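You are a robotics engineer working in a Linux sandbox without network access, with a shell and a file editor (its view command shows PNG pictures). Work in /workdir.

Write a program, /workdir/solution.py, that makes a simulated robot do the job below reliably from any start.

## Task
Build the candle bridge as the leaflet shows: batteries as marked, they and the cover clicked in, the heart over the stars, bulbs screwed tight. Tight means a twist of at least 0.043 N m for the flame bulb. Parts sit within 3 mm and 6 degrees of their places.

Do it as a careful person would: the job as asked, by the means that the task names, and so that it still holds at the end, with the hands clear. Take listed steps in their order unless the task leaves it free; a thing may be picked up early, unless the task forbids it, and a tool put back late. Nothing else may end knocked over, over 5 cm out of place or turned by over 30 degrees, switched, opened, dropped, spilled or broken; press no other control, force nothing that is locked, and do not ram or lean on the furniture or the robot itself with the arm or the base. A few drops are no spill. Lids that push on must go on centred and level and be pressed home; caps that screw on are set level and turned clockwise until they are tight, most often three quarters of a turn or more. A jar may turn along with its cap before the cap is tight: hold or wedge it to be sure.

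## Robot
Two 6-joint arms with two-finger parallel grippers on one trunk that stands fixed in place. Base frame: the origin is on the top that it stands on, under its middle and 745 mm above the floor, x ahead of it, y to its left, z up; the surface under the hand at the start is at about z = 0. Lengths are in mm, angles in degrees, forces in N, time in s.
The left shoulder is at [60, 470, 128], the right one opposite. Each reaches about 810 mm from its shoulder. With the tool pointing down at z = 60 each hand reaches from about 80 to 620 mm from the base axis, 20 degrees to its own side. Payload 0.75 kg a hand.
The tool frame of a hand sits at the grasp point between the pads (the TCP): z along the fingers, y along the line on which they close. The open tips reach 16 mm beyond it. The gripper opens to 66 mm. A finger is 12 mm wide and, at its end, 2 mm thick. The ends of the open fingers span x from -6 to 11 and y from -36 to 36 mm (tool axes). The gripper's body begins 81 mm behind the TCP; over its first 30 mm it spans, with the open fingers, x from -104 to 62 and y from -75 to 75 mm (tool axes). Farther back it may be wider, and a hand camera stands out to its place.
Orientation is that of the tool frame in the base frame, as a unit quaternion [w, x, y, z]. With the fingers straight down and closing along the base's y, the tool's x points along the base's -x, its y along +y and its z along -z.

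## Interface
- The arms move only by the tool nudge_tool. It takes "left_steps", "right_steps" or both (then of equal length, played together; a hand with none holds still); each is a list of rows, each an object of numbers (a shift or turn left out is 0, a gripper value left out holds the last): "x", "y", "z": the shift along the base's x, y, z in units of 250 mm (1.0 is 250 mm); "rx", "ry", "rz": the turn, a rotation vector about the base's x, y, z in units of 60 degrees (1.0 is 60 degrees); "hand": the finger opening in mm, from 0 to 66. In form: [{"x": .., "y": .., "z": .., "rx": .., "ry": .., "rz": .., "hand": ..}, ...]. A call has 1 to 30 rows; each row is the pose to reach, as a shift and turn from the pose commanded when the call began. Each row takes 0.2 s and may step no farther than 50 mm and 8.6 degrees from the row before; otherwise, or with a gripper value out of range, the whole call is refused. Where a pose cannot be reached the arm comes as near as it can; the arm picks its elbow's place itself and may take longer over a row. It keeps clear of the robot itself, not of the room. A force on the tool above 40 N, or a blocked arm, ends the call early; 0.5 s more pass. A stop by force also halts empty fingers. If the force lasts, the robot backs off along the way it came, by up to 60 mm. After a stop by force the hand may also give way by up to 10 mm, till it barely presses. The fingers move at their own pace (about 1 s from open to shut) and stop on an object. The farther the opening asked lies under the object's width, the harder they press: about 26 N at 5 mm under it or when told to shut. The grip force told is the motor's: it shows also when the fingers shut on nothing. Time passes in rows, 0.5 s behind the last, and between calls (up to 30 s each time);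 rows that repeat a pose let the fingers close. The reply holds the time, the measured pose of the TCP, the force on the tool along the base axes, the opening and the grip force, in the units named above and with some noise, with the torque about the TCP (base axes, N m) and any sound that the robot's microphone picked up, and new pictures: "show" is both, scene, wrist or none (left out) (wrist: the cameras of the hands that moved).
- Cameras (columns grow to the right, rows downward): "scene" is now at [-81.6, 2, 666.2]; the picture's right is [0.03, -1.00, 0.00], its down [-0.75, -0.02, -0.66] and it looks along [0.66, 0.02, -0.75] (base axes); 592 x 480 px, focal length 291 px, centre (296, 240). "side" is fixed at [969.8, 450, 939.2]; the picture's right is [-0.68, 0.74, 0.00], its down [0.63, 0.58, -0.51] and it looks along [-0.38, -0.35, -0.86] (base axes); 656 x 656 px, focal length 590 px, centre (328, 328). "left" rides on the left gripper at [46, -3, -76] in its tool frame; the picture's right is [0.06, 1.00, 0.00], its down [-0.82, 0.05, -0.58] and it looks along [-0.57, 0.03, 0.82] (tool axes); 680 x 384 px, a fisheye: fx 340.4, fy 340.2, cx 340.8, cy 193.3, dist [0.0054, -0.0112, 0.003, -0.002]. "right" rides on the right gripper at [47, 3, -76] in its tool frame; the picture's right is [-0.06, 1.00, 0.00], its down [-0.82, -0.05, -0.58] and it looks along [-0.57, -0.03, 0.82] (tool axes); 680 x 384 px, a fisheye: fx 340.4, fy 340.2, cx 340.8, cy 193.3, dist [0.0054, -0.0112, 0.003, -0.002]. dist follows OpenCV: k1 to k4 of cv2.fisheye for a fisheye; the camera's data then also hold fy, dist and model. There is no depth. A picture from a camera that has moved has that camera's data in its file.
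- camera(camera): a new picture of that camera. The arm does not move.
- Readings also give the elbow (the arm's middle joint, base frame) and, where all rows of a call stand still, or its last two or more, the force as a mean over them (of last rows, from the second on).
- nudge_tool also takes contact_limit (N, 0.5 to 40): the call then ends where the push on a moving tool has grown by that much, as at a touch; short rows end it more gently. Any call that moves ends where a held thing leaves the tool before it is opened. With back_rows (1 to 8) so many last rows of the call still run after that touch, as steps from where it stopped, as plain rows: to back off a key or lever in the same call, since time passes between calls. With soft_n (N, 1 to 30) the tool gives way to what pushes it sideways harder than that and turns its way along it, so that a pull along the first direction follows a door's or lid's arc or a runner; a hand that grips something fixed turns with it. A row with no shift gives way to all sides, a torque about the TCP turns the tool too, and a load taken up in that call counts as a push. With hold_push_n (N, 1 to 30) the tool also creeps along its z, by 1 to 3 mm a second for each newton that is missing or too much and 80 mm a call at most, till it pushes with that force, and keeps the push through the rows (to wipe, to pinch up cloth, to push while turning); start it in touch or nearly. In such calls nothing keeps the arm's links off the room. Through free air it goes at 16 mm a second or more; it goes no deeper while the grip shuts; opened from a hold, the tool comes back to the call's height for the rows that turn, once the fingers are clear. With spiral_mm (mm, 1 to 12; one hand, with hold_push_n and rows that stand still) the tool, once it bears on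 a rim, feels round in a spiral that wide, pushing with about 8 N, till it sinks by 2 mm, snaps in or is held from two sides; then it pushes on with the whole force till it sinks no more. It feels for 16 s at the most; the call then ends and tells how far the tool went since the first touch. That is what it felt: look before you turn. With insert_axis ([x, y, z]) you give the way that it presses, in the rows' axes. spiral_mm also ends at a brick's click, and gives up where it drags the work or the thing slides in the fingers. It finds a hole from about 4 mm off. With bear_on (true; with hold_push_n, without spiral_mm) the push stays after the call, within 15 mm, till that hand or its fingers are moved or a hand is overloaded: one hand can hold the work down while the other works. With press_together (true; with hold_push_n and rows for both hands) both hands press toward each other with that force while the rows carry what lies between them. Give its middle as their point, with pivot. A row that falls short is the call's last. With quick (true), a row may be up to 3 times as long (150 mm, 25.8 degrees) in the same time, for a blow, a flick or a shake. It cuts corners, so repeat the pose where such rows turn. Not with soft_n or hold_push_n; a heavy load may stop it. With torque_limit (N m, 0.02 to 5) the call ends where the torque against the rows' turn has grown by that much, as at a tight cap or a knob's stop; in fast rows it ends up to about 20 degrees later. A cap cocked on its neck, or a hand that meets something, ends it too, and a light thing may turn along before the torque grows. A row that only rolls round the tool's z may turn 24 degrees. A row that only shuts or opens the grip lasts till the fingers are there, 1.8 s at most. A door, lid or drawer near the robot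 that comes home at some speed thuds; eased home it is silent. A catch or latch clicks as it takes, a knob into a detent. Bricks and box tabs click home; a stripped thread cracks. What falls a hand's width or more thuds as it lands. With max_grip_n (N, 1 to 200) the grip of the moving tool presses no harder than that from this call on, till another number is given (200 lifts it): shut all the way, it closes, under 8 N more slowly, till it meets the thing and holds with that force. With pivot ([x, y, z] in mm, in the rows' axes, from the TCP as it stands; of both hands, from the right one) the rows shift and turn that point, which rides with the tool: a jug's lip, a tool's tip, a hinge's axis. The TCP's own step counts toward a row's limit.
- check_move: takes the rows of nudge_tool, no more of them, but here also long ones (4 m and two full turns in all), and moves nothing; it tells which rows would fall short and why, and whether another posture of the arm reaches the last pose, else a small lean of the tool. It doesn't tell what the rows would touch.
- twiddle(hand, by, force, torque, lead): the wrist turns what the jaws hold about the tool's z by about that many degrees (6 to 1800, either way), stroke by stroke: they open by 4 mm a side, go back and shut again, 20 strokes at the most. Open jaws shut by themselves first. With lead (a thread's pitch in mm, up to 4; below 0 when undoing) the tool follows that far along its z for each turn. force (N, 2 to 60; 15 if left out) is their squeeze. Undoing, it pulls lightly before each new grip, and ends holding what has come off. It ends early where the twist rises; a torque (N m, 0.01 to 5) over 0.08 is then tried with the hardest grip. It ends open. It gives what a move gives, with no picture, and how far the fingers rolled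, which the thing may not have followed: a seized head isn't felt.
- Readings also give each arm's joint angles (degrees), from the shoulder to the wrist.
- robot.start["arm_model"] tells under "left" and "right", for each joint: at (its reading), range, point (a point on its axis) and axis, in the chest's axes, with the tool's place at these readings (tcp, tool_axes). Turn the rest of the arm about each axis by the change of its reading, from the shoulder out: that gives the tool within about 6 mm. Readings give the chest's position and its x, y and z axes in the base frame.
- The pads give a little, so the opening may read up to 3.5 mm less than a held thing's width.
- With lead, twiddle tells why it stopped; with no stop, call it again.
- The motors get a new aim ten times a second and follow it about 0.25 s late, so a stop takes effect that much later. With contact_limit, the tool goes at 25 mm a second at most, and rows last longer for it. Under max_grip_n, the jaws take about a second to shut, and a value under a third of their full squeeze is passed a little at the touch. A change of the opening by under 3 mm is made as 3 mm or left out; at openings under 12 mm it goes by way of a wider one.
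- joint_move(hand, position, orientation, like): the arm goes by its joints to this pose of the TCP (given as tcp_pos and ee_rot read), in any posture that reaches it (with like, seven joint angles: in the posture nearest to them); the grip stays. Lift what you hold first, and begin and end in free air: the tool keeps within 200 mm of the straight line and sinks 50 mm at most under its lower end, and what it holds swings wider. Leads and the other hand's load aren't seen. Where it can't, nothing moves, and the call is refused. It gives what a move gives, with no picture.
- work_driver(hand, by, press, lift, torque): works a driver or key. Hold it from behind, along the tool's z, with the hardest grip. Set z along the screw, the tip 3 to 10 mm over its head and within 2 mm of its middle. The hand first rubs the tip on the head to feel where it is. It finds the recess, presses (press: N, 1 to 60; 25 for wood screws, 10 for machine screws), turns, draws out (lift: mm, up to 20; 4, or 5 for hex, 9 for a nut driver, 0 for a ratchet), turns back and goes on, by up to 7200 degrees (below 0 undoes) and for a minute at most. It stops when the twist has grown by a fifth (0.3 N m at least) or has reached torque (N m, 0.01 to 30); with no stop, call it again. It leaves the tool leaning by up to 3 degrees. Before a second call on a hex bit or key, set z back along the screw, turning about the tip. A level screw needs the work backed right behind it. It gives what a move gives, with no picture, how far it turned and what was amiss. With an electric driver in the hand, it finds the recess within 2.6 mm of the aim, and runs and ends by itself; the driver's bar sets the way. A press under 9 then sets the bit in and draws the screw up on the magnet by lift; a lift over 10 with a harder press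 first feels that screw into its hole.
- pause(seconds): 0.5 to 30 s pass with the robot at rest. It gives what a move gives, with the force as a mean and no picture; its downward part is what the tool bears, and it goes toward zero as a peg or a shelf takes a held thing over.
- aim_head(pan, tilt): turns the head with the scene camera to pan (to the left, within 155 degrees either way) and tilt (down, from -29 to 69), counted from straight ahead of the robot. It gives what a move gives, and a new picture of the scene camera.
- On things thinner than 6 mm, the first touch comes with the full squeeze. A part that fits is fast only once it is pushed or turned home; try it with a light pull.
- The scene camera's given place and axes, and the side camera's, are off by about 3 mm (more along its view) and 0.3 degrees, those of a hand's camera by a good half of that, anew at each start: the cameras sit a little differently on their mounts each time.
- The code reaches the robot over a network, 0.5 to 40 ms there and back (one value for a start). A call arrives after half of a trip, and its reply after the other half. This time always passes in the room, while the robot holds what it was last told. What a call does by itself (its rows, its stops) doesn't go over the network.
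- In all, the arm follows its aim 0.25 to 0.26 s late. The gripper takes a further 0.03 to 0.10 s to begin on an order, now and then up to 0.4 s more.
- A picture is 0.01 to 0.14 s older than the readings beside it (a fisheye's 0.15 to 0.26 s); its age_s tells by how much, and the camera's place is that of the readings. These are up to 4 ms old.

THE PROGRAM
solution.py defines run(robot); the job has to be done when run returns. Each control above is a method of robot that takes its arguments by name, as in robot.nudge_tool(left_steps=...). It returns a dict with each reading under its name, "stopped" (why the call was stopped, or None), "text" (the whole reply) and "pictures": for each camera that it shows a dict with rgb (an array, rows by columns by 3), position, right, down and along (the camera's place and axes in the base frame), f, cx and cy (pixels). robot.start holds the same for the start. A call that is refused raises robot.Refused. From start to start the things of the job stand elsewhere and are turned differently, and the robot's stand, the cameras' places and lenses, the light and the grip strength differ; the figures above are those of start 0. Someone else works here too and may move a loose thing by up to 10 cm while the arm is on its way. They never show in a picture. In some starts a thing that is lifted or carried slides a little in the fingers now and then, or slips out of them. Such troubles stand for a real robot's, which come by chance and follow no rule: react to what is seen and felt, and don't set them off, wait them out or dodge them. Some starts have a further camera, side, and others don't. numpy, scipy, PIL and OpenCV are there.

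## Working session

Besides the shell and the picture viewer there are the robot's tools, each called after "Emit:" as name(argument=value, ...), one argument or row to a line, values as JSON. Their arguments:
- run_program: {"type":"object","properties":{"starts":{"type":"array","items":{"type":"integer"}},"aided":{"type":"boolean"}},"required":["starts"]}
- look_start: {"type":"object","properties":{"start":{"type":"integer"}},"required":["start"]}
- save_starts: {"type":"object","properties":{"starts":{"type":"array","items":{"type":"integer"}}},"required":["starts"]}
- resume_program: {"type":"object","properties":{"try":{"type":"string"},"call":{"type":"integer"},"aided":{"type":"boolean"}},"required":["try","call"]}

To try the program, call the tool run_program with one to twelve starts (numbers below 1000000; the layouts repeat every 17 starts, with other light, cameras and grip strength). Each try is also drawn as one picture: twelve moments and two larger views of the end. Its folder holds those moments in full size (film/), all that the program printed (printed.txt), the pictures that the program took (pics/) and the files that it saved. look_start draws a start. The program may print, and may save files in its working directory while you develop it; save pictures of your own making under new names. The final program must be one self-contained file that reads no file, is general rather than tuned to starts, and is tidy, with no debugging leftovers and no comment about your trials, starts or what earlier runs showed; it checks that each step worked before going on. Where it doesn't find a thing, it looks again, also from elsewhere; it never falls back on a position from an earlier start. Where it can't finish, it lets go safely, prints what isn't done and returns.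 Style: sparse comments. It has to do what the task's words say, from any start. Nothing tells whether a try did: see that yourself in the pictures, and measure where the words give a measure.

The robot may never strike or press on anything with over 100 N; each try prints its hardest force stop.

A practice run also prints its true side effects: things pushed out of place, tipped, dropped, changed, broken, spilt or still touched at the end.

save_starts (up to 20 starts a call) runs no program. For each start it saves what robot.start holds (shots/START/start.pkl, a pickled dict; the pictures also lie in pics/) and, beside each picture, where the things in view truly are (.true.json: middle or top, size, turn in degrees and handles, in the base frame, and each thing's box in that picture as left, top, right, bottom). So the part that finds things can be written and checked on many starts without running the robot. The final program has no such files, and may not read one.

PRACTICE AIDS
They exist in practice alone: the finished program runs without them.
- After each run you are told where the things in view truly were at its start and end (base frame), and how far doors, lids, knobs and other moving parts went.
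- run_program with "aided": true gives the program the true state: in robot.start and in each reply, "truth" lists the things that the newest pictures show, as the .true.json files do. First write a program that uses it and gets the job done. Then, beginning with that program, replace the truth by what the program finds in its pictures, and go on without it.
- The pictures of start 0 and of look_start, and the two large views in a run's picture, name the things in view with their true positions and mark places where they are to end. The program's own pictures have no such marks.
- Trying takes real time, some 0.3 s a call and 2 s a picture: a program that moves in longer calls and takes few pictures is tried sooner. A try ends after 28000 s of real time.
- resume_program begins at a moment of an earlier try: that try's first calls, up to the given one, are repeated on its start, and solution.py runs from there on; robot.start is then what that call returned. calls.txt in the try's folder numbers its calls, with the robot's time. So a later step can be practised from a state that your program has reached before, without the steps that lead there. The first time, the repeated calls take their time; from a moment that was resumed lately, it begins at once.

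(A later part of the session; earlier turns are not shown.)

```bash
cd /workdir && cat src/30_view.py; cat dev/devlib.py dev/build.sh dev/go.sh tmp/expA.py dev/tools.py
```

```text
# ---------------------------------------------------------------- pictures and fitting

class View:
    """A picture with the pose of its camera and whatever blocks its sight."""

    def __init__(self, picture):
        self.rgb = picture['rgb'].astype(np.float32)
        u, _, v = np.linalg.svd(np.c_[picture['right'], picture['down'], picture['along']])
        self.pose = at(*picture['position'])
        self.pose[:3, :3] = u @ v
        self.f = np.array([picture['f'], picture.get('fy', picture['f'])])
        self.centre = np.array([picture['cx'], picture['cy']]) - .5
        self.dist = picture.get('dist')
        self.log = np.log(cv2.GaussianBlur(self.rgb, (0, 0), .8) + 12)
        self.blocker = Shape()
        self.doubt = np.zeros((6, 0))
        self._slopes = {}

    def _bend(self, t):
        return t * (1 + t * t * np.polyval(self.dist[::-1], t * t))

    def pixels(self, q):
        if self.dist is None:
            return q[..., :2] / np.maximum(q[..., 2:], 1e-3) * self.f + self.centre
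        r = np.hypot(q[..., 0], q[..., 1]) + 1e-9
        t = np.minimum(np.arctan2(r, q[..., 2]), 1.5)
        return q[..., :2] * (self._bend(t) / r)[..., None] * self.f + self.centre

    def project(self, points):
        return self.pixels(carry(inv(self.pose), points))

    def mm_per_px(self, q):
        return np.linalg.norm(q, axis=-1) / self.f[0]

    def rays(self, uv):
        m = (np.asarray(uv, float) - self.centre) / self.f
        r = np.linalg.norm(m, axis=-1, keepdims=True) + 1e-9
        t = np.arctan(r) if self.dist is None else r
        for _ in range(0 if self.dist is None else 4):
            t = t + r - self._bend(t)
        return np.concatenate([m / r * np.sin(t), np.cos(t)], -1) @ self.pose[:3, :3].T

    def on_level(self, uv, z):
        d = self.rays(uv)
        return pos(self.pose) + d * (z - self.pose[2, 3]) / np.minimum(d[..., 2:], -.02)

    def inside(self, uv, rim=4):
        h, w = self.rgb.shape[:2]
        ok = (uv[..., 0] > rim) & (uv[..., 0] < w - 1 - rim) & (uv[..., 1] > rim) & (uv[..., 1] < h - 1 - rim)
        return ok if self.dist is None else ok & (np.linalg.norm(uv - self.centre, axis=-1) < 355)

    def clear(self, q):
        """Which points (camera frame) the picture can show."""
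        return self.inside(self.pixels(q)) & ~self.blocker.hides(np.zeros(3), q, spare=0, grow=1.2)

    def slopes(self, blur):
        if blur not in self._slopes:
            smooth = cv2.GaussianBlur(self.log, (0, 0), blur)
            self._slopes[blur] = [np.gradient(smooth, axis=a) * 2.5 * np.hypot(blur, 1.3) for a in (1, 0)]
        return self._slopes[blur]

    def sample(self, image, uv):
        uv = uv.astype(np.float32)
        return cv2.remap(image, uv[..., 0], uv[..., 1], cv2.INTER_LINEAR, borderMode=cv2.BORDER_REPLICATE)


class Fit:
    """Fits a shape to a view. The columns of `slack` are the one-sigma twists that its pose may take."""

    def __init__(self, view, shape, pose, slack, camera=True, search=True):
        self.view, self.shape, self.prior = view, shape, pose
        self.doubt = view.doubt if camera else np.zeros((6, 0))
        self.k = self.doubt.shape[1]
        self.slack = slack
        self.basis = np.c_[-lever(pos(pose) - pos(view.pose)) @ self.doubt, slack]
        self.z = np.zeros(self.basis.shape[1])
        self.information = np.zeros((len(self.z),) * 2)
        self.seen = self.matched = self.weakest = 0
        best = None
        for z in self._starts() if search else [self.z]:
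            self.z = z
            for reach in (7, 5, 3.5, 2.5, 2.5):
                self._refine(reach)
            merit = self.matched - .4 * self.seen - self.z @ self.z
            if best is None or merit > best[0]:
                best = merit, self.z, self.information, self.seen, self.matched, self.weakest
        _, self.z, self.information, self.seen, self.matched, self.weakest = best
        self.camera, self.pose = self._poses(self.z)
        self.share = self.matched / max(self.seen, 1)

    def _poses(self, z):
        return (twisted(self.view.pose, self.doubt @ z[:self.k]), twisted(self.prior, self.slack @ z[self.k:]))

    def _edges(self, z, everywhere=False):
        camera, pose = self._poses(z)
        T = inv(camera) @ pose
        p, out, kind = self.shape.edges(pos(inv(T)))
        q, out = carry(T, p), out @ T[:3, :3].T
        keep = self.view.inside(self.view.pixels(q), -30) if everywhere else self.view.clear(q)
        q, out, kind = q[keep], out[keep], kind[keep]
        R = camera[:3, :3]
        arm = (q - pos(T)) @ R.T
        basis = np.c_[-lever(pos(pose) - pos(camera)) @ self.doubt, self.slack]
        moves = basis[None, :3] + np.cross(basis[3:].T[None] * RAD, arm[:, None]).transpose(0, 2, 1)
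        return q, out, kind, np.einsum('ji,njk->nik', R, moves)

    def _starts(self):
        """Promising poses from a random search over the prior, narrowed in rounds."""
        view, rng = self.view, np.random.default_rng(0)
        q, out, kind, moves = self._edges(self.z, everywhere=True)
        if len(q) < 6:
            return [self.z]
        pick = rng.permutation(len(q))[:220]
        q, out, kind, moves = q[pick], out[pick], kind[pick], moves[pick]
        uv, mix = view.pixels(q), MIXES[np.where(kind == ANY, LIGHT, kind)]
        normal = unit(view.pixels(q + .2 * out) - uv)
        grid = np.stack(np.meshgrid(np.arange(0, view.rgb.shape[1], 4.), np.arange(0, view.rgb.shape[0], 4.)), -1)
        rays = view.rays(grid.reshape(-1, 2)) @ view.pose[:3, :3]
        usable = view.clear(rays * np.median(np.linalg.norm(q, axis=1))).reshape(grid.shape[:2]).astype(np.float32)
        sensitivity = (view.pixels(q[:, None] + .02 * moves.transpose(0, 2, 1)) - uv[:, None]) / .02
        gain, axes = np.linalg.eigh(np.einsum('nia,nja->ij', sensitivity, sensitivity) / len(q))
        gain = np.sqrt(np.maximum(gain, 1e-9))
        if gain.max() < 1.5:
            return [self.z]

        def score(zs, blur):
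            p = view.pixels(q + np.einsum('nik,sk->sni', moves, zs))
            gx, gy = (np.einsum('snc,nc->sn', view.sample(g, p), mix) for g in view.slopes(blur))
            rise = -(gx * normal[:, 0] + gy * normal[:, 1])
            rise = np.where(kind == ANY, abs(rise), rise)
            rise = np.clip((rise - .6 * abs(gx * normal[:, 1] - gy * normal[:, 0])) / .3, 0, 1)
            ok = view.sample(usable, p / 4) * view.inside(p)
            return (rise * ok + .25 * (1 - ok)).mean(1) - .004 * (zs * zs).sum(1)

        live = gain > .7
        zs = (rng.normal(size=(int(np.clip(60 * gain.max(), 300, 3000)), len(gain))) * 1.3 * live) @ axes.T
        starts = zs[:0]
        for blur, step in ((5., 7.), (5., 5.), (3., 3.5), (3., 2.5), (1.5, 2.), (1.5, 0.)):
            if blur > gain.max() and step:
                continue
            order = np.argsort(-score(zs, blur))
            starts = []
            for z in zs[order[:400]]:
                if len(starts) < 12 and all(norm((z - s) @ axes * gain) > 3 + step for s in starts):
                    starts.append(z)
            noise = rng.normal(size=(70 * len(starts), len(gain))) * np.minimum(step / gain, .8) * live
            zs = np.vstack([starts, np.repeat(starts, 70, 0) + noise @ axes.T])
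        return starts[:3]

    def _offsets(self, q, out, kind, reach):
        """How far out (px) the picture's edge lies from each model point, and how sure that is."""
        view = self.view
        t = np.arange(-reach - 4, reach + 4.1, .5)
        uv = view.pixels(q[:, None] + out[:, None] * (view.mm_per_px(q)[:, None] * t)[..., None])
        slope = -gaussian_filter1d(view.sample(view.log, uv), 1.5, axis=1, order=1) * 8
        rise = np.where(kind[:, None] == ANY, .5 * np.linalg.norm(slope, axis=2),
                        np.einsum('ntc,nc->nt', slope, MIXES[kind]))
        peak = (rise[:, 8:-8] >= rise[:, 7:-9]) & (rise[:, 8:-8] >= rise[:, 9:-7])
        merit = np.minimum(rise[:, 8:-8], .5) * peak * np.exp(-.5 * (t[8:-8] / reach) ** 2)
        rows, i = np.arange(len(q)), merit.argmax(1) + 8
        strength = np.where(merit.max(1) > 0, rise[rows, i], 0)

        # The edge lies where the colour changes fastest between the colours on its two sides.
        colour = view.sample(view.rgb, uv)
        change = unit(colour[rows, i + 5] - colour[rows, i - 5])
        steep = gaussian_filter1d(np.einsum('ntc,nc->nt', colour, change), 2., order=1)
        i = i - 3 + steep[rows[:, None], i[:, None] + np.arange(-3, 4)].argmax(1)
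        a, b, c = steep[rows, i - 1], steep[rows, i], steep[rows, i + 1]
        offset = t[i] + .25 * np.clip((a - c) / np.minimum(a - 2 * b + c, -1e-6), -1, 1)
        return offset, np.clip((strength - .05) / .1, 0, 1)

    def _refine(self, reach):
        q, out, kind, moves = self._edges(self.z)
        self.seen, self.matched = len(q), 0
        if len(q) < 4:
            return
        offset, sure = self._offsets(q, out, kind, reach)
        J = np.einsum('ni,nik->nk', out, moves) / self.view.mm_per_px(q)[:, None]
        step, spread = np.zeros(len(self.z)), reach / 4
        for _ in range(6):
            miss = offset - J @ step
            weight = sure / (1 + (miss / spread) ** 2) ** 2 / (1.5 * spread) ** 2
            self.information = J.T @ (weight[:, None] * J)
            step = np.linalg.solve(self.information + np.eye(len(step)), J.T @ (weight * offset) - self.z)
        self.z = self.z + step
        miss = abs(offset - J @ step)
        good = (sure > .3) & (miss < 1.2)
        self.matched = int(good.sum())
        # The share of matches among the edges that face the direction which is worst borne out.
        facing = (out @ self.view.pose[:3, :3].T @ spokes(Z, 16).T) ** 4
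        self.weakest = ((good @ facing + .5) / (facing.sum(0) + 1)).min()

    def spread(self):
        """The one-sigma twists that remain of the pose as the camera sees it."""
        return self.basis @ np.linalg.cholesky(np.linalg.inv(self.information + np.eye(len(self.z))))

    def lining(self):
        """The picture's colours just inside the fitted edges."""
        q, out, _, _ = self._edges(self.z)
        return self.view.sample(self.view.log, self.view.pixels(q - 2 * out)[None]) if len(q) else np.zeros((1, 3))

    def good(self, share=.55, count=20):
        return self.share >= share and self.matched >= count


def slack(shift=0., rise=0., tilt=0., spin=0.):
    """Twists for a thing that stands on a level surface."""
    return np.diag([shift, shift, rise, tilt, tilt, spin])

import contextlib as _ctx, pickle, time, sys as _sys, copyreg as _copyreg, traceback as _tb
np.set_printoptions(precision=1, suppress=True, linewidth=200)
_LOG = open('notes.txt', 'w')
_R = [None]; _BASE = [0]; _AIDED = [False]; _JOB = [None]; _VERB = [True]
def say(*a):
    print(*a, file=_LOG); _LOG.flush()
def ncall(): return _BASE[0] + _R[0].n
def _who(k=2, n=3):
    out = []
    f = _sys._getframe(k)
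    while f and len(out) < n:
        name = f.f_code.co_name
        if not name.startswith('_') and name not in ('run', 'attempt', '<lambda>', '<genexpr>', '<listcomp>', 'wrapped'): out.append(name)
        f = f.f_back
    return '<'.join(out)
def state(arm, tag=''):
    r = arm.reply; T = arm.pose
    say(ncall(), tag, arm.side[0], pos(T), 'F', np.array(r.get(arm.side + '_mean force', r[arm.side + '_wrist_force'])), 'tq %.2f' % arm.twist, 'open', arm.opening,
        ('held ' + str(pos(arm.held.pose))) if arm.held else '', arm.stopped or '', r.get('heard') or '')
def truth(robot, name=None):
    r = robot.camera(camera='side' if 'side' in robot.start['pictures'] else 'scene')
    return [(t['name'], t['centre'], t['yaw'], t['tilt']) for t in r.get('truth', []) if name is None or name in t['name']]
_nfit = [0]
_fit_init = Fit.__init__
def _logged_fit(self, view, shape, pose, slack, camera=True, search=True):
    _fit_init(self, view, shape, pose, slack, camera, search)
    _nfit[0] += 1
    im = (255 * (view.rgb[:, :, ::-1] / 255.) ** .75).astype(np.uint8); im = cv2.resize(im, None, fx=2, fy=2, interpolation=cv2.INTER_CUBIC)
    q, out, kind, _ = self._edges(self.z)
    if len(q) >= 4:
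        off, sure = self._offsets(q, out, kind, 2.5)
        for u, ok in zip(view.pixels(q), (sure > .3) & (abs(off) < 1.2)):
            cv2.circle(im, tuple(int(v) for v in np.round(((u + .5) * 2 - .5) * 8)), 8, (0, 255, 0) if ok else (0, 0, 255), -1, cv2.LINE_AA, 3)
    text = '%d %s %d/%d' % (_nfit[0], _who(2, 3), self.matched, self.seen)
    cv2.putText(im, text, (5, im.shape[0] - 10), 0, .8, (255, 255, 255), 2)
    cv2.imwrite('fit%03d.jpg' % _nfit[0], im, [1, 80])
    say(ncall(), '   fit', text, 'wk %.2f' % self.weakest, 'moved', twist_between(pose, self.pose), *(('cam', twist_between(view.pose, self.camera)) if self.k else ()))
Fit.__init__ = _logged_fit

def _wrap(cls, name, after):
    f = getattr(cls, name)
    def wrapped(self, *a, **k):
        r = f(self, *a, **k); after(self, r, *a, **k); return r
    setattr(cls, name, wrapped)
_wrap(Arm, 'follow', lambda s, r, poses: state(s, '%s miss %s' % (_who(3, 3), twist_between(poses[-1], s.pose)[:3])))
_wrap(Arm, 'settle', lambda s, r, T, *a, **k: state(s, 'settle %s %s' % (r, twist_between(T, s.pose))))
_wrap(Arm, 'bear', lambda s, r, T, force, *a, **k: state(s, 'bear %s' % force))
_wrap(Arm, 'fingers', lambda s, r, o, **k: state(s, 'fingers %s' % o))
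_wrap(Arm, 'roll', lambda s, r, a, **k: say(ncall(), 'roll %.1f twist %.3f' % (a, s.twist), pos(s.pose), s.opening, s.stopped or ''))
_wrap(Bench, 'choose', lambda s, r, arm, *a, **k: say(ncall(), 'choose', _who(3, 2), r.keywords if isinstance(r, partial) else pos(r) if np.ndim(r) == 2 else np.array(r)))
_wrap(Job, 'offset', lambda s, r, arm, thing, *a: say(ncall(), 'OFFSET', thing.kind, r))
_contrast = contrast
def contrast(*a):
    r = _contrast(*a); say(ncall(), 'CONTRAST', _who(2, 2), '%.2f' % r); return r
_take = Arm.take
def _logged_take(self, reply):
    _take(self, reply)
    if reply.get('heard') and _R[0]: say(ncall(), 'HEARD', reply['heard'])
    if reply.get('stopped') and _R[0]: say(ncall(), 'STOPPED', reply['stopped'], reply[self.side + '_wrist_force'])
Arm.take = _logged_take
_trouble_init = Trouble.__init__
def _logged_trouble(self, *a):
    _trouble_init(self, *a); say(ncall(), 'TROUBLE', _who(2, 4), *a)
Trouble.__init__ = _logged_trouble

_OURS = ('Job', 'Arm', 'Thing', 'Shape', 'View')
class _P(pickle.Pickler):
    def persistent_id(self, o):
        return o.__name__ if isinstance(o, type) and o.__name__ in _OURS else None
    def reducer_override(self, o):
        if type(o).__name__ in _OURS:
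            d = dict(o.__dict__)
            if 'robot' in d: d['robot'] = None
            if type(o).__name__ == 'View': d.update(rgb=np.zeros(o.rgb.shape, np.uint8), log=None, _slopes={})
            if type(o).__name__ == 'Arm': d['reply'] = {k: v for k, v in o.reply.items() if k != 'pictures'}
            return (_copyreg._reconstructor, (type(o), object, None), d)
        return NotImplemented
class _U(pickle.Unpickler):
    def persistent_load(self, n): return globals()[n]
def save(job, name):
    job._call = ncall()
    with open(name.replace(' ', '_') + '.ckpt', 'wb') as f: _P(f).dump(job)
    say('CHECKPOINT', name, 'call', ncall(), 't', max(job.left.reply['t'], job.right.reply['t']), 'cpu %.0f' % time.process_time())
def load(robot, path):
    job = _U(open('/workdir/runs/' + path.replace(' ', '_') + '.ckpt', 'rb')).load(); job.robot = job.left.robot = job.right.robot = robot
    _BASE[0] = job._call
    for t in job.things:
        make = {'ring': ring_shape, 'bulb': bulb_shape, 'battery': cell_shape, 'arch': arch_shape}.get(t.kind)
        if make: t.shape = make()
    return job
def begin(robot):
    _AIDED[0] = 'truth' in robot.start
    _R[0] = _Logged(robot)
    return _R[0]

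_attempt = Job.attempt
def drive(robot, resume=None, until=None, skip=()):
    """resume = 'RUN/step done last'"""
    robot = begin(robot)
    job = load(robot, resume) if resume else Job(robot)
    _JOB[0] = job
    todo = resume is None
    try:
        for name, step in job.steps():
            if not todo:
                todo = name == resume.split('/')[1]
                continue
            if any(name.startswith(s) for s in skip): continue
            say('STEP', name)
            if not job.attempt(name, step):
                say('GAVE UP', name); print('GAVE UP', name)
                job.finish()
                return
            if not name.startswith('clearing'): save(job, name)
            if name == until: break
        else: job.finish()
        say('DONE'); print('DONE', ncall())
    except Exception:
        say(_tb.format_exc()); print(_tb.format_exc()[-400:])


_DROPPED = []; _PLAN = {}; _STEP = [None]; _NF = [0]
def drops(robot, plan, resume=None, until=None, skip=('tightening', 'last look'), only=None):
    """plan: step name -> list of (nth carrying move, share of it) to choose from; the fingers open there once."""
    seed = int(abs(np.sum(robot.start['right_tcp_pos']) * 10 + robot.start['pictures'].get('scene', {'rgb': np.zeros(1)})['rgb'].sum())) % 100000
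    rng = np.random.default_rng(seed)
    for k, v in plan.items():
        c = v[rng.integers(len(v))]
        if c: _PLAN[k] = c
    send = Arm.send
    def dropping(self, commands, hand=None, **o):
        c = _PLAN.get(_STEP[0])
        if c and self.held and hand is None and 'follow' in _who(2, 1):
            _NF[0] += 1
            if _NF[0] == c[0]:
                del _PLAN[_STEP[0]]
                k = max(1, int(c[1] * (len(commands) - 2)))
                commands = (commands + commands[-1:] * 4)[:k + 4]
                if len(commands) > 22:
                    send(self, commands[:-16]); commands = commands[-16:]
                parts = list(Arm._rows(self, commands, None))
                if len(parts) == 1:
                    end, steps = parts[0]
                    steps = [dict(s, hand=self.span + 9.) if n >= len(steps) - 4 else s for n, s in enumerate(steps)]
                    self.take(self.robot.nudge_tool(**{self.side + '_steps': steps})); self.rest()
                    say(ncall(), 'DEVDROP', _STEP[0], c, pos(self.held.pose)); _DROPPED.append(self.held)
                    self.fingers(0); self.dropped = self.let_go()
                    raise Trouble('the thing slipped out')
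        return send(self, commands, hand, **o)
    Arm.send = dropping
    search = Hands.search; misses = {}
    def searching(self, arm, thing):
        if misses.get(id(thing), 0) >= 1: raise Trouble('(no second search)')
        try: search(self, arm, thing)
        except Trouble:
            misses[id(thing)] = misses.get(id(thing), 0) + 1; raise
        say(ncall(), 'FOUND', thing.kind, pos(thing.pose), 'x', thing.pose[:3, 0], 'z', thing.pose[:3, 2])
    Hands.search = searching
    robot = begin(robot)
    job = load(robot, resume) if resume else Job(robot)
    todo = resume is None; res = []
    try:
        for name, step in job.steps():
            if not todo:
                todo = name == resume.split('/')[1]
                continue
            if any(name.startswith(s) for s in skip) or only and name not in only: continue
            if name == 'cover' and any('LOST' in r for r in res): continue
            say('STEP', name); _STEP[0] = name; _NF[0] = 0; c = _PLAN.get(name)
            with _ctx.redirect_stdout(_LOG): ok = job.attempt(name, step, 6)
            if c or not ok: res.append('%s%s %s' % (name, c or '', 'ok' if ok else 'LOST'))
            if not ok:
                say('GAVE UP', name)
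                job.finish()
                if _AIDED[0]: say('TRUTH', [t for t in truth(robot) if name.split()[0][:4] in t[0]])
                if name in ('survey', 'plinth', 'markings', 'heart', 'arch'): break
                job.finish()
            save(job, name)
            if name == until: break
        job.finish()
    except Exception:
        say(_tb.format_exc()); print(_tb.format_exc()[-300:])
    say('RESULT', res); print(sum('ok' in r for r in res), 'ok;', [r for r in res if 'LOST' in r])


class _Enough(Exception): pass
def pullouts(robot):
    """The first stroke of each bulb is spoilt on purpose; screwing ends after the next sound stroke."""
    rng = np.random.default_rng(int(robot.start['pictures']['left']['rgb'].sum()) % 100000)
    stroke, screw, done = Job.stroke, Job.screw, {}
    def spoilt(self, arm, length, free):
        n = done[_STEP[0]] = done.get(_STEP[0], 0) + 1
        if n == 1:
            a = rng.uniform(0, 360); side = turn(Z * a)[:3, 0]; T = arm.pose; way = rng.integers(3)
            say(ncall(), 'DEVPULL', way, round(a))
            if way == 0:
                arm.glide(arm.within(shifted(T, side * 5), 1), 2.); arm.roll(-8.); arm.roll(8.)
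            else:
                arm.glide(arm.within(up(T, 9), 1), 3.); arm.glide(arm.within(shifted(T, side * (4 if way == 1 else 7) + Z * 9), 1), 2.)
                arm.glide(shifted(arm.pose, -Z * 4), 2.); arm.bear(arm.pose, 3)
        elif free < THREAD - 185: raise _Enough(arm)
        return stroke(self, arm, length, free)
    def short(self, i):
        try: screw(self, i)
        except _Enough as e:
            arm = e.args[0]; arm.rest(); arm.fingers(28); self.withdraw(arm)
    Job.stroke, Job.screw = spoilt, short
#!/bin/bash
# build.sh            -> final solution;  build.sh exp.py -> library + logger + experiment
cd /workdir
out=solution.py; : > $out
for f in src/*.py; do cat $f >> $out; printf '\n\n' >> $out; done
if [ -n "$1" ]; then cat dev/logger.py dev/devlib.py $1 >> $out; else python3 - <<'P'
s=open('/workdir/solution.py').read().rstrip('\n')+'\n'; open('/workdir/solution.py','w').write(s)
P
fi
python3 -m py_compile $out && echo built
#!/bin/bash
# go.sh "kwargs for drive"  -> builds a dev solution
cd /workdir; echo "def run(robot): drive(robot, $1)" > tmp/exp.py; dev/build.sh tmp/exp.py
def run(robot):
    pullouts(robot)
    B = [(2, .3), (2, .36), (2, .43), (2, .5), (2, .55), (2, .7)]
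    drops(robot, {'battery 1': B + [None] * 2, 'battery 2': B + [None] * 2, 'battery 3': B, 'cover': [(2, .5), (3, .3), (3, .5), (3, .8), None]},
          skip=('ring', 'sleeve 5', 'sleeve 4', 'bulb 5', 'bulb 4', 'tightening bulb 5', 'tightening bulb 4', 'sleeve 1', 'bulb 1', 'tightening bulb 1', 'last look'))
import sys,glob,pickle,json,time
sys.path.insert(0,'/workdir/dev')
from lg import readlog
import os
for _f in sorted(glob.glob('/workdir/'+os.environ.get('SRC','src')+'/*.py')): exec(compile(open(_f).read(),_f,'exec'))
np.set_printoptions(precision=2,suppress=True,linewidth=220)
COL=[(0,0,255),(255,255,255),(255,0,255),(255,128,0),(0,255,255),(0,255,0),(255,255,0),(200,255,200),(128,128,255)]
def draw(view,items,s=1,gamma=.75,text=None,block=False):
    im=(255*(view.rgb[:,:,::-1]/255.)**gamma).astype(np.uint8)
    if block:
        g=np.stack(np.meshgrid(np.arange(im.shape[1]*1.),np.arange(im.shape[0]*1.)),-1)[::2,::2]
        m=view.clear(view.rays(g.reshape(-1,2))@view.pose[:3,:3]*200).reshape(g.shape[:2]).astype(np.uint8)
        cs,_=cv2.findContours(m,cv2.RETR_LIST,cv2.CHAIN_APPROX_NONE); cv2.drawContours(im,[c*2 for c in cs],-1,(0,255,0),1)
    if s!=1: im=cv2.resize(im,None,fx=s,fy=s,interpolation=cv2.INTER_CUBIC)
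    for it in items:
        if isinstance(it,Fit): shape,T=it.shape,inv(it.camera)@it.pose
        else: shape,T=it[0],inv(view.pose)@it[1]
        p,o,k=shape.edges(pos(inv(T))); q=carry(T,p); ok=view.clear(q)
        for u,kk in zip(view.pixels(q[ok]),k[ok]): cv2.circle(im,tuple(int(v) for v in np.round(((u+.5)*s-.5)*8)),8,(0,255,0) if isinstance(it,Fit) else COL[kk],-1,cv2.LINE_AA,3)
    if text: cv2.putText(im,text,(3,14),0,.5,(0,0,0),3); cv2.putText(im,text,(3,14),0,.5,(255,255,255),1)
    return im
def sheet(ims,cols,name='/workdir/tmp/a.png'):
    H=max(i.shape[0] for i in ims);W=max(i.shape[1] for i in ims)
    ims=[cv2.copyMakeBorder(i,0,H-i.shape[0],0,W-i.shape[1],0) for i in ims]
    while len(ims)%cols: ims.append(ims[0]*0)
    cv2.imwrite(name,np.vstack([np.hstack(ims[i:i+cols]) for i in range(0,len(ims),cols)]))
def rect_im(view,T,xr,yr,s=4,gamma=.7):
    x,y=np.meshgrid(np.arange(xr[0],xr[1],1/s),np.arange(yr[1],yr[0],-1/s))
    uv=view.project(carry(T,np.stack([x,y,0*x],-1))).astype(np.float32)
    im=np.clip(cv2.remap(view.rgb[:,:,::-1].copy(),uv[...,0],uv[...,1],cv2.INTER_CUBIC),0,255); im=(255*(im/255.)**gamma).astype(np.uint8)
    st=5 if s>=6 else 10
    for v in range(int(np.ceil(xr[0]/st)*st),int(xr[1]),st):
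        a=int((v-xr[0])*s); cv2.line(im,(a,0),(a,6),(0,255,0))
        if v%(2*st)==0: cv2.putText(im,str(v),(a-8,18),0,.35,(0,255,0))
    for v in range(int(np.ceil(yr[0]/st)*st),int(yr[1]),st):
        a=int((yr[1]-v)*s); cv2.line(im,(0,a),(6,a),(0,255,0)); cv2.putText(im,str(v),(8,a+3),0,.35,(0,255,0))
    return im

from scipy.spatial import cKDTree
def refine(make,theta,obs,sigma=3.,iters=6,reach0=5,verbose=True):
    """obs: list of (view, pose, slack, camera, extra); make(theta, extra)->Shape"""
    theta=np.array(theta,float); t0=theta.copy(); sigma=np.broadcast_to(sigma,theta.shape); fits=[None]*len(obs)
    for it in range(iters):
        H=np.diag(1/sigma**2); g=-(theta-t0)/sigma**2; reach=max(2.5,reach0-it); tot=[0,0]
        for i,(v,pose,sl,cam,extra) in enumerate(obs):
            sh=make(theta,extra)
            if fits[i] is None: fits[i]=Fit(v,sh,pose,sl,cam)
            f=fits[i]; f.shape=sh; f._refine(reach); f._refine(reach); f.camera,f.pose=f._poses(f.z)
            q,out,kind,moves=f._edges(f.z)
            if len(q)<8: continue
            off,sure=f._offsets(q,out,kind,reach); mm=v.mm_per_px(q); tot[0]+=f.matched; tot[1]+=f.seen
            Jz=np.einsum('ni,nik->nk',out,moves)/mm[:,None]; T=inv(f.camera)@f.pose; Jt=[]
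            for j in range(len(theta)):
                t=theta.copy(); t[j]+=.01; p=carry(T,make(t,extra).edges(pos(inv(T)))[0]); d,k=cKDTree(p).query(q)
                Jt.append(np.where(d<.05,((p[k]-q)*out).sum(1),0)/.01/mm)
            Jt=np.array(Jt).T; sp=reach/4; w=sure/(1+(off/sp)**2)**2/(1.5*sp)**2
            A=Jz.T@(w[:,None]*Jz)+np.eye(Jz.shape[1]); B=Jz.T@(w[:,None]*Jt); gz=Jz.T@(w*off)-f.z
            H+=Jt.T@(w[:,None]*Jt)-B.T@np.linalg.solve(A,B); g+=Jt.T@(w*off)-B.T@np.linalg.solve(A,gz)
        theta+=np.linalg.solve(H,g)*1.3
        if verbose: print(it,theta,tot)
    print('sd',np.sqrt(np.diag(np.linalg.inv(H))))
    return theta,fits

class _U(pickle.Unpickler):
    def persistent_load(self, n): return globals()[n]
def loadjob(path):
    return _U(open('/workdir/runs/' + path + '.ckpt', 'rb')).load()
class Replay:
    """feeds logged pictures to an arm's look()"""
    def __init__(s): s.rep=None
    def camera(s, camera): return s.rep
def views(run, job, side):
    arm=getattr(job,side); arm.robot=Replay()
    for i,(n,k,r) in enumerate(readlog('/workdir/runs/'+run)):
        if r and side+'_tcp_pos' in r: arm.take(r)
        if n=='camera' and k['camera']==side:
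            arm.robot.rep=r; yield i,arm.look()
def resid(f,s=2,gamma=.6,gain=6):
    v=f.view; im=draw(v,[],s=s,gamma=gamma); q,out,kind,_=f._edges(f.z); off,sure=f._offsets(q,out,kind,2.5)
    u=v.pixels(q); n=unit(v.pixels(q+.2*out)-u)
    for a,b,o,su in zip(u,n,off,sure):
        p=((a+.5)*s-.5); c=(0,255,0) if su>.3 and abs(o)<1.2 else (255,0,0) if su<=.3 else (0,0,255)
        cv2.line(im,tuple(int(x) for x in p*8),tuple(int(x) for x in (p+b*o*s*gain*(su>.3))*8),c,1,cv2.LINE_AA,3); cv2.circle(im,tuple(int(x) for x in p*8),10,c,-1,cv2.LINE_AA,3)
    return im
```

```bash
cd /workdir && for s in 65 67 69 70 71 73; do echo "=== $s"; grep -E "TROUBLE|DEVDROP|FOUND|GAVE|STOPPED|RESULT|STEP" runs/038_start$s/notes.txt | cut -c1-190 | awk '{k=$0; sub(/^[0-9]+ /,"",k); if (k==p) n++; else {if (n>0) print "   (x" n+1 ")"; n=0; print}; p=k}' | head -70; done
```

```text
=== 65
STEP survey
STEP making room
STEP plinth
STEP markings
STEP battery 1
55 DEVDROP battery 1 (2, 0.3) [ 426.  -113.9   84.8]
56 TROUBLE dropping<follow<travel<fit_cell the thing slipped out
68 FOUND battery [ 513.4 -184.5   17.2] x [ 0.  1. -0.] z [0. 0. 1.]
70 TROUBLE choose<posture<take_cell<fit_cell the right arm finds no posture for it
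70 TROUBLE choose<relay<take_cell<fit_cell the right arm finds no posture for it
70 TROUBLE choose<relay<take_cell<fit_cell the left arm finds no posture for it
   (x2)
70 TROUBLE relay<take_cell<fit_cell<drops the battery lies where no hand gets at it
74 TROUBLE choose<posture<take_cell<fit_cell the right arm finds no posture for it
74 TROUBLE choose<relay<take_cell<fit_cell the right arm finds no posture for it
74 TROUBLE choose<relay<take_cell<fit_cell the left arm finds no posture for it
   (x2)
74 TROUBLE relay<take_cell<fit_cell<drops the battery lies where no hand gets at it
78 FOUND plinth [340.7  46.6   0. ] x [0. 1. 0.] z [0. 0. 1.]
80 TROUBLE choose<posture<take_cell<fit_cell the right arm finds no posture for it
80 TROUBLE choose<relay<take_cell<fit_cell the right arm finds no posture for it
80 TROUBLE choose<relay<take_cell<fit_cell the left arm finds no posture for it
   (x2)
80 TROUBLE relay<take_cell<fit_cell<drops the battery lies where no hand gets at it
84 TROUBLE choose<posture<take_cell<fit_cell the right arm finds no posture for it
84 TROUBLE choose<relay<take_cell<fit_cell the right arm finds no posture for it
84 TROUBLE choose<relay<take_cell<fit_cell the left arm finds no posture for it
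   (x2)
84 TROUBLE relay<take_cell<fit_cell<drops the battery lies where no hand gets at it
88 TROUBLE choose<posture<take_cell<fit_cell the right arm finds no posture for it
88 TROUBLE choose<relay<take_cell<fit_cell the right arm finds no posture for it
88 TROUBLE choose<relay<take_cell<fit_cell the left arm finds no posture for it
   (x2)
88 TROUBLE relay<take_cell<fit_cell<drops the battery lies where no hand gets at it
GAVE UP battery 1
STEP battery 2
STEP battery 3
155 DEVDROP battery 3 (2, 0.5) [432.3  36.6  62.6]
156 TROUBLE dropping<follow<travel<fit_cell the thing slipped out
166 FOUND battery [473.1 -28.4  12.6] x [0.1 1.  0. ] z [-0. -0.  1.]
STEP heart
STEP arch
STEP sleeve 2
STEP sleeve 3
STEP bulb 2
STEP tightening bulb 2
403 TROUBLE check_thread<screw<short<drops the bulb came out of its socket
407 TROUBLE choose<choice<thread_part<dress the right arm finds no posture for it
   (x4)
416 FOUND plinth [339.5  44.    0. ] x [0. 1. 0.] z [0. 0. 1.]
417 TROUBLE choose<choice<thread_part<dress the right arm finds no posture for it
   (x6)
GAVE UP tightening bulb 2
431 STOPPED stopped in row 20 (right hand): the force on the tool passed its limit at 40 N (the readings are from after the stop); the commanded pose is now the measured one [1.8, 1.2, 1.6]
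STEP bulb 3
STEP tightening bulb 3
508 TROUBLE check_thread<screw<short<drops the bulb came out of its socket
513 TROUBLE choose<choice<thread_part<dress the left arm finds no posture for it
   (x4)
523 FOUND plinth [334.3  39.3   0. ] x [-0.  1.  0.] z [0. 0. 1.]
524 TROUBLE choose<choice<thread_part<dress the left arm finds no posture for it
RESULT ['battery 1(2, 0.3) LOST', 'battery 3(2, 0.5) ok', 'tightening bulb 2 LOST']
=== 67
STEP survey
STEP making room
STEP plinth
STEP markings
STEP battery 1
67 DEVDROP battery 1 (2, 0.3) [ 401.1 -101.1   82.5]
68 TROUBLE dropping<follow<travel<fit_cell the thing slipped out
80 FOUND battery [ 487.2 -163.6   17.3] x [-0.  1.  0.] z [-0. -0.  1.]
82 TROUBLE choose<posture<take_cell<fit_cell the right arm finds no posture for it
82 TROUBLE choose<relay<take_cell<fit_cell the right arm finds no posture for it
STEP battery 2
158 DEVDROP battery 2 (2, 0.36) [408.8 -27.4  69.7]
159 TROUBLE dropping<follow<travel<fit_cell the thing slipped out
167 FOUND battery [ 465.7 -105.5   16.9] x [ 0.1  0.9 -0.3] z [0.  0.3 1. ]
STEP battery 3
220 DEVDROP battery 3 (2, 0.7) [326.1  96.3  74.9]
221 TROUBLE dropping<follow<travel<fit_cell the thing slipped out
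235 FOUND battery [343.7  50.2  39.7] x [-0.4 -0.4  0.8] z [0.7 0.4 0.6]
237 TROUBLE need<locate<take_cell<fit_cell the battery is not where it was
241 TROUBLE take_cell<fit_cell<drops<<module> the battery lies the other way round
245 FOUND plinth [306.3  55.7   0. ] x [-0.  1.  0.] z [0. 0. 1.]
247 TROUBLE take_cell<fit_cell<drops<<module> the battery lies the other way round
   (x2)
255 TROUBLE choose<posture<take_cell<fit_cell the right arm finds no posture for it
255 TROUBLE choose<relay<take_cell<fit_cell the right arm finds no posture for it
   (x2)
255 TROUBLE choose<relay<take_cell<fit_cell the left arm finds no posture for it
255 TROUBLE relay<take_cell<fit_cell<drops the battery lies where no hand gets at it
GAVE UP battery 3
STEP heart
STEP arch
STEP sleeve 2
STEP sleeve 3
STEP bulb 2
STEP tightening bulb 2
STEP bulb 3
STEP tightening bulb 3
557 TROUBLE check_thread<screw<short<drops the bulb came out of its socket
562 TROUBLE choose<choice<thread_part<dress the left arm finds no posture for it
RESULT ['battery 1(2, 0.3) ok', 'battery 2(2, 0.36) ok', 'battery 3(2, 0.7) LOST']
=== 69
STEP survey
STEP making room
STEP plinth
STEP markings
STEP battery 1
51 DEVDROP battery 1 (2, 0.3) [ 416.7 -108.8   86.7]
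52 TROUBLE dropping<follow<travel<fit_cell the thing slipped out
60 FOUND battery [ 453.8 -179.2   17.9] x [-0.1  1.  -0. ] z [-0.  0.  1.]
STEP battery 2
STEP battery 3
138 DEVDROP battery 3 (2, 0.36) [479.4  -8.1  62.5]
139 TROUBLE dropping<follow<travel<fit_cell the thing slipped out
147 FOUND battery [525.9 -80.6  12.1] x [ 0.  1. -0.] z [0. 0. 1.]
218 STOPPED stopped in row 8 (right hand): the held thing left the tool; the commanded pose is now the measured one [-0.3, -1.1, -0.9]
219 TROUBLE go<tamp<fit_cell<drops the right arm was stopped on its way
244 STOPPED stopped in row 5 (right hand): the force on the tool passed its limit at 40 N (the readings are from after the stop); the commanded pose is now the measured one [1.8, 5.1, 1.9]
268 STOPPED stopped in row 4 (right hand): the force on the tool passed its limit at 40 N (the readings are from after the stop); the commanded pose is now the measured one [-0.3, -0.9, -1.1
295 TROUBLE fit_cell<drops<<module> the battery did not click in
301 FOUND plinth [331.8  45.6   0. ] x [-0.  1.  0.] z [0. 0. 1.]
305 FOUND battery [329.2  95.4  31.4] x [ 0.   0.7 -0.7] z [-0.1  0.7  0.7]
309 TROUBLE choose<posture<take_cell<fit_cell the right arm finds no posture for it
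309 TROUBLE choose<relay<take_cell<fit_cell the right arm finds no posture for it
   (x2)
309 TROUBLE choose<relay<take_cell<fit_cell the left arm finds no posture for it
309 TROUBLE choose<relay<take_cell<fit_cell the right arm finds no posture for it
   (x2)
309 TROUBLE relay<take_cell<fit_cell<drops the battery lies where no hand gets at it
313 TROUBLE choose<posture<take_cell<fit_cell the right arm finds no posture for it
313 TROUBLE choose<relay<take_cell<fit_cell the right arm finds no posture for it
   (x2)
313 TROUBLE choose<relay<take_cell<fit_cell the left arm finds no posture for it
313 TROUBLE choose<relay<take_cell<fit_cell the right arm finds no posture for it
   (x2)
313 TROUBLE relay<take_cell<fit_cell<drops the battery lies where no hand gets at it
317 TROUBLE take_cell<fit_cell<drops<<module> the battery lies the other way round
GAVE UP battery 3
STEP heart
STEP arch
STEP sleeve 2
STEP sleeve 3
STEP bulb 2
STEP tightening bulb 2
516 TROUBLE check_thread<screw<short<drops the bulb came out of its socket
520 TROUBLE choose<choice<thread_part<dress the right arm finds no posture for it
   (x4)
529 FOUND plinth [331.8  46.    0. ] x [-0.  1.  0.] z [0. 0. 1.]
530 TROUBLE choose<choice<thread_part<dress the right arm finds no posture for it
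STEP bulb 3
STEP tightening bulb 3
RESULT ['battery 1(2, 0.3) ok', 'battery 3(2, 0.36) LOST']
=== 70
STEP survey
STEP making room
STEP plinth
STEP markings
STEP battery 1
58 DEVDROP battery 1 (2, 0.5) [354.6 -29.8  83.6]
59 TROUBLE dropping<follow<travel<fit_cell the thing slipped out
68 FOUND battery [418.6 -99.6  14. ] x [-0.1  0.9 -0.3] z [-0.   0.3  0.9]
STEP battery 2
STEP battery 3
144 STOPPED stopped in row 6 (right hand): the held thing left the tool; the commanded pose is now the measured one [-6.0, -3.1, -0.6]
145 TROUBLE send<dropping<follow<glide the battery slipped out
154 FOUND battery [ 589.7 -177.    19.9] x [ 0.  1. -0.] z [0. 0. 1.]
156 TROUBLE choose<posture<take_cell<fit_cell the right arm finds no posture for it
176 DEVDROP battery 3 (2, 0.55) [ 591.1 -174.7   49.2]
177 TROUBLE dropping<follow<glide<go the thing slipped out
186 FOUND battery [ 590.8 -177.3   19.7] x [ 0.  1. -0.] z [0. 0. 1.]
188 TROUBLE choose<posture<take_cell<fit_cell the right arm finds no posture for it
219 FOUND plinth [328.2  57.9   0. ] x [0. 1. 0.] z [0. 0. 1.]
STEP cover
289 DEVDROP cover (3, 0.5) [380.9  -7.2  72.9]
290 TROUBLE dropping<follow<travel<bring the thing slipped out
299 FOUND cover [446.  -30.1   4.1] x [-0.7  0.7 -0. ] z [-0.  0.  1.]
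301 TROUBLE choose<posture<fit_cover<drops the right arm finds no posture for it
   (x2)
309 FOUND plinth [327.6  56.    0. ] x [0. 1. 0.] z [0. 0. 1.]
311 TROUBLE choose<posture<fit_cover<drops the right arm finds no posture for it
   (x3)
GAVE UP cover
STEP heart
STEP arch
STEP sleeve 2
STEP sleeve 3
STEP bulb 2
STEP tightening bulb 2
STEP bulb 3
STEP tightening bulb 3
631 TROUBLE check_thread<screw<short<drops the bulb came out of its socket
636 TROUBLE choose<choice<thread_part<dress the left arm finds no posture for it
RESULT ['battery 1(2, 0.5) ok', 'battery 3(2, 0.55) ok', 'cover(3, 0.5) LOST']
=== 71
STEP survey
STEP making room
STEP plinth
STEP markings
STEP battery 1
51 DEVDROP battery 1 (2, 0.55) [330.4 -17.6  78.3]
52 TROUBLE dropping<follow<travel<fit_cell the thing slipped out
60 FOUND battery [387.  -87.1   8.8] x [-0.   1.   0.1] z [ 0.  -0.1  1. ]
62 TROUBLE choose<posture<take_cell<fit_cell the right arm finds no posture for it
STEP battery 2
STEP battery 3
171 DEVDROP battery 3 (2, 0.7) [336.6  97.9  70.3]
172 TROUBLE dropping<follow<travel<fit_cell the thing slipped out
182 FOUND battery [362.7  61.2  14.5] x [0.1 1.  0. ] z [-0. -0.  1.]
184 TROUBLE choose<posture<take_cell<fit_cell the right arm finds no posture for it
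184 TROUBLE choose<relay<take_cell<fit_cell the right arm finds no posture for it
   (x2)
184 TROUBLE choose<relay<take_cell<fit_cell the left arm finds no posture for it
184 TROUBLE relay<take_cell<fit_cell<drops the battery lies where no hand gets at it
188 TROUBLE choose<posture<take_cell<fit_cell the right arm finds no posture for it
188 TROUBLE choose<relay<take_cell<fit_cell the right arm finds no posture for it
   (x2)
188 TROUBLE choose<relay<take_cell<fit_cell the left arm finds no posture for it
188 TROUBLE relay<take_cell<fit_cell<drops the battery lies where no hand gets at it
192 FOUND plinth [318.2  63.1   0. ] x [0.1 1.  0. ] z [0. 0. 1.]
194 TROUBLE choose<posture<take_cell<fit_cell the right arm finds no posture for it
194 TROUBLE choose<relay<take_cell<fit_cell the right arm finds no posture for it
   (x2)
194 TROUBLE choose<relay<take_cell<fit_cell the left arm finds no posture for it
   (x2)
194 TROUBLE relay<take_cell<fit_cell<drops the battery lies where no hand gets at it
198 TROUBLE choose<posture<take_cell<fit_cell the right arm finds no posture for it
198 TROUBLE choose<relay<take_cell<fit_cell the right arm finds no posture for it
   (x2)
198 TROUBLE choose<relay<take_cell<fit_cell the left arm finds no posture for it
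   (x2)
198 TROUBLE relay<take_cell<fit_cell<drops the battery lies where no hand gets at it
202 TROUBLE choose<posture<take_cell<fit_cell the right arm finds no posture for it
202 TROUBLE choose<relay<take_cell<fit_cell the right arm finds no posture for it
   (x2)
202 TROUBLE choose<relay<take_cell<fit_cell the left arm finds no posture for it
   (x2)
202 TROUBLE relay<take_cell<fit_cell<drops the battery lies where no hand gets at it
GAVE UP battery 3
STEP heart
STEP arch
STEP sleeve 2
STEP sleeve 3
STEP bulb 2
STEP tightening bulb 2
405 TROUBLE check_thread<screw<short<drops the bulb came out of its socket
410 TROUBLE choose<choice<thread_part<dress the left arm finds no posture for it
447 FOUND bulb [ 430.3 -272.9   21.2] x [-0.  0. -1.] z [-0.4  0.9  0. ]
447 TROUBLE dress<screw<short<drops the bulb fell off
453 TROUBLE choose<take_part<dress<screw the left arm finds no posture for it
453 TROUBLE choose<relay<take_part<dress the left arm finds no posture for it
   (x2)
480 FOUND plinth [318.1  62.7   0. ] x [0.1 1.  0. ] z [0. 0. 1.]
574 TROUBLE need<find_post<thread_part<dress the plinth is not where it was
STEP bulb 3
STEP tightening bulb 3
RESULT ['battery 1(2, 0.55) ok', 'battery 3(2, 0.7) LOST']
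=== 73
STEP survey
STEP making room
STEP plinth
STEP markings
STEP battery 1
47 DEVDROP battery 1 (2, 0.5) [348.4 -33.3  77.9]
48 TROUBLE dropping<follow<travel<fit_cell the thing slipped out
57 FOUND battery [398.7 -94.2   8.9] x [-0.1  1.   0. ] z [ 0. -0.  1.]
STEP battery 2
STEP battery 3
132 DEVDROP battery 3 (2, 0.55) [393.5  57.7  71.9]
133 TROUBLE dropping<follow<travel<fit_cell the thing slipped out
143 FOUND battery [419.7   7.8  12.9] x [0.1 1.  0. ] z [-0. -0.  1.]
STEP cover
196 DEVDROP cover (3, 0.3) [426.4 -73.   83. ]
197 TROUBLE dropping<follow<travel<bring the thing slipped out
207 FOUND cover [454.4 -97.1  13.7] x [-1.   0.1 -0. ] z [0.  0.2 1. ]
209 TROUBLE choose<posture<fit_cover<drops the right arm finds no posture for it
   (x2)
218 FOUND plinth [320.6  50.3   0. ] x [0.1 1.  0. ] z [0. 0. 1.]
221 TROUBLE choose<posture<fit_cover<drops the right arm finds no posture for it
   (x3)
GAVE UP cover
STEP heart
STEP arch
STEP sleeve 2
STEP sleeve 3
STEP bulb 2
STEP tightening bulb 2
429 TROUBLE check_thread<screw<short<drops the bulb came out of its socket
433 TROUBLE choose<choice<thread_part<dress the right arm finds no posture for it
STEP bulb 3
STEP tightening bulb 3
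599 TROUBLE check_thread<screw<short<drops the bulb came out of its socket
604 TROUBLE choose<choice<thread_part<dress the left arm finds no posture for it
RESULT ['battery 1(2, 0.5) ok', 'battery 3(2, 0.55) ok', 'cover(3, 0.3) LOST']
```

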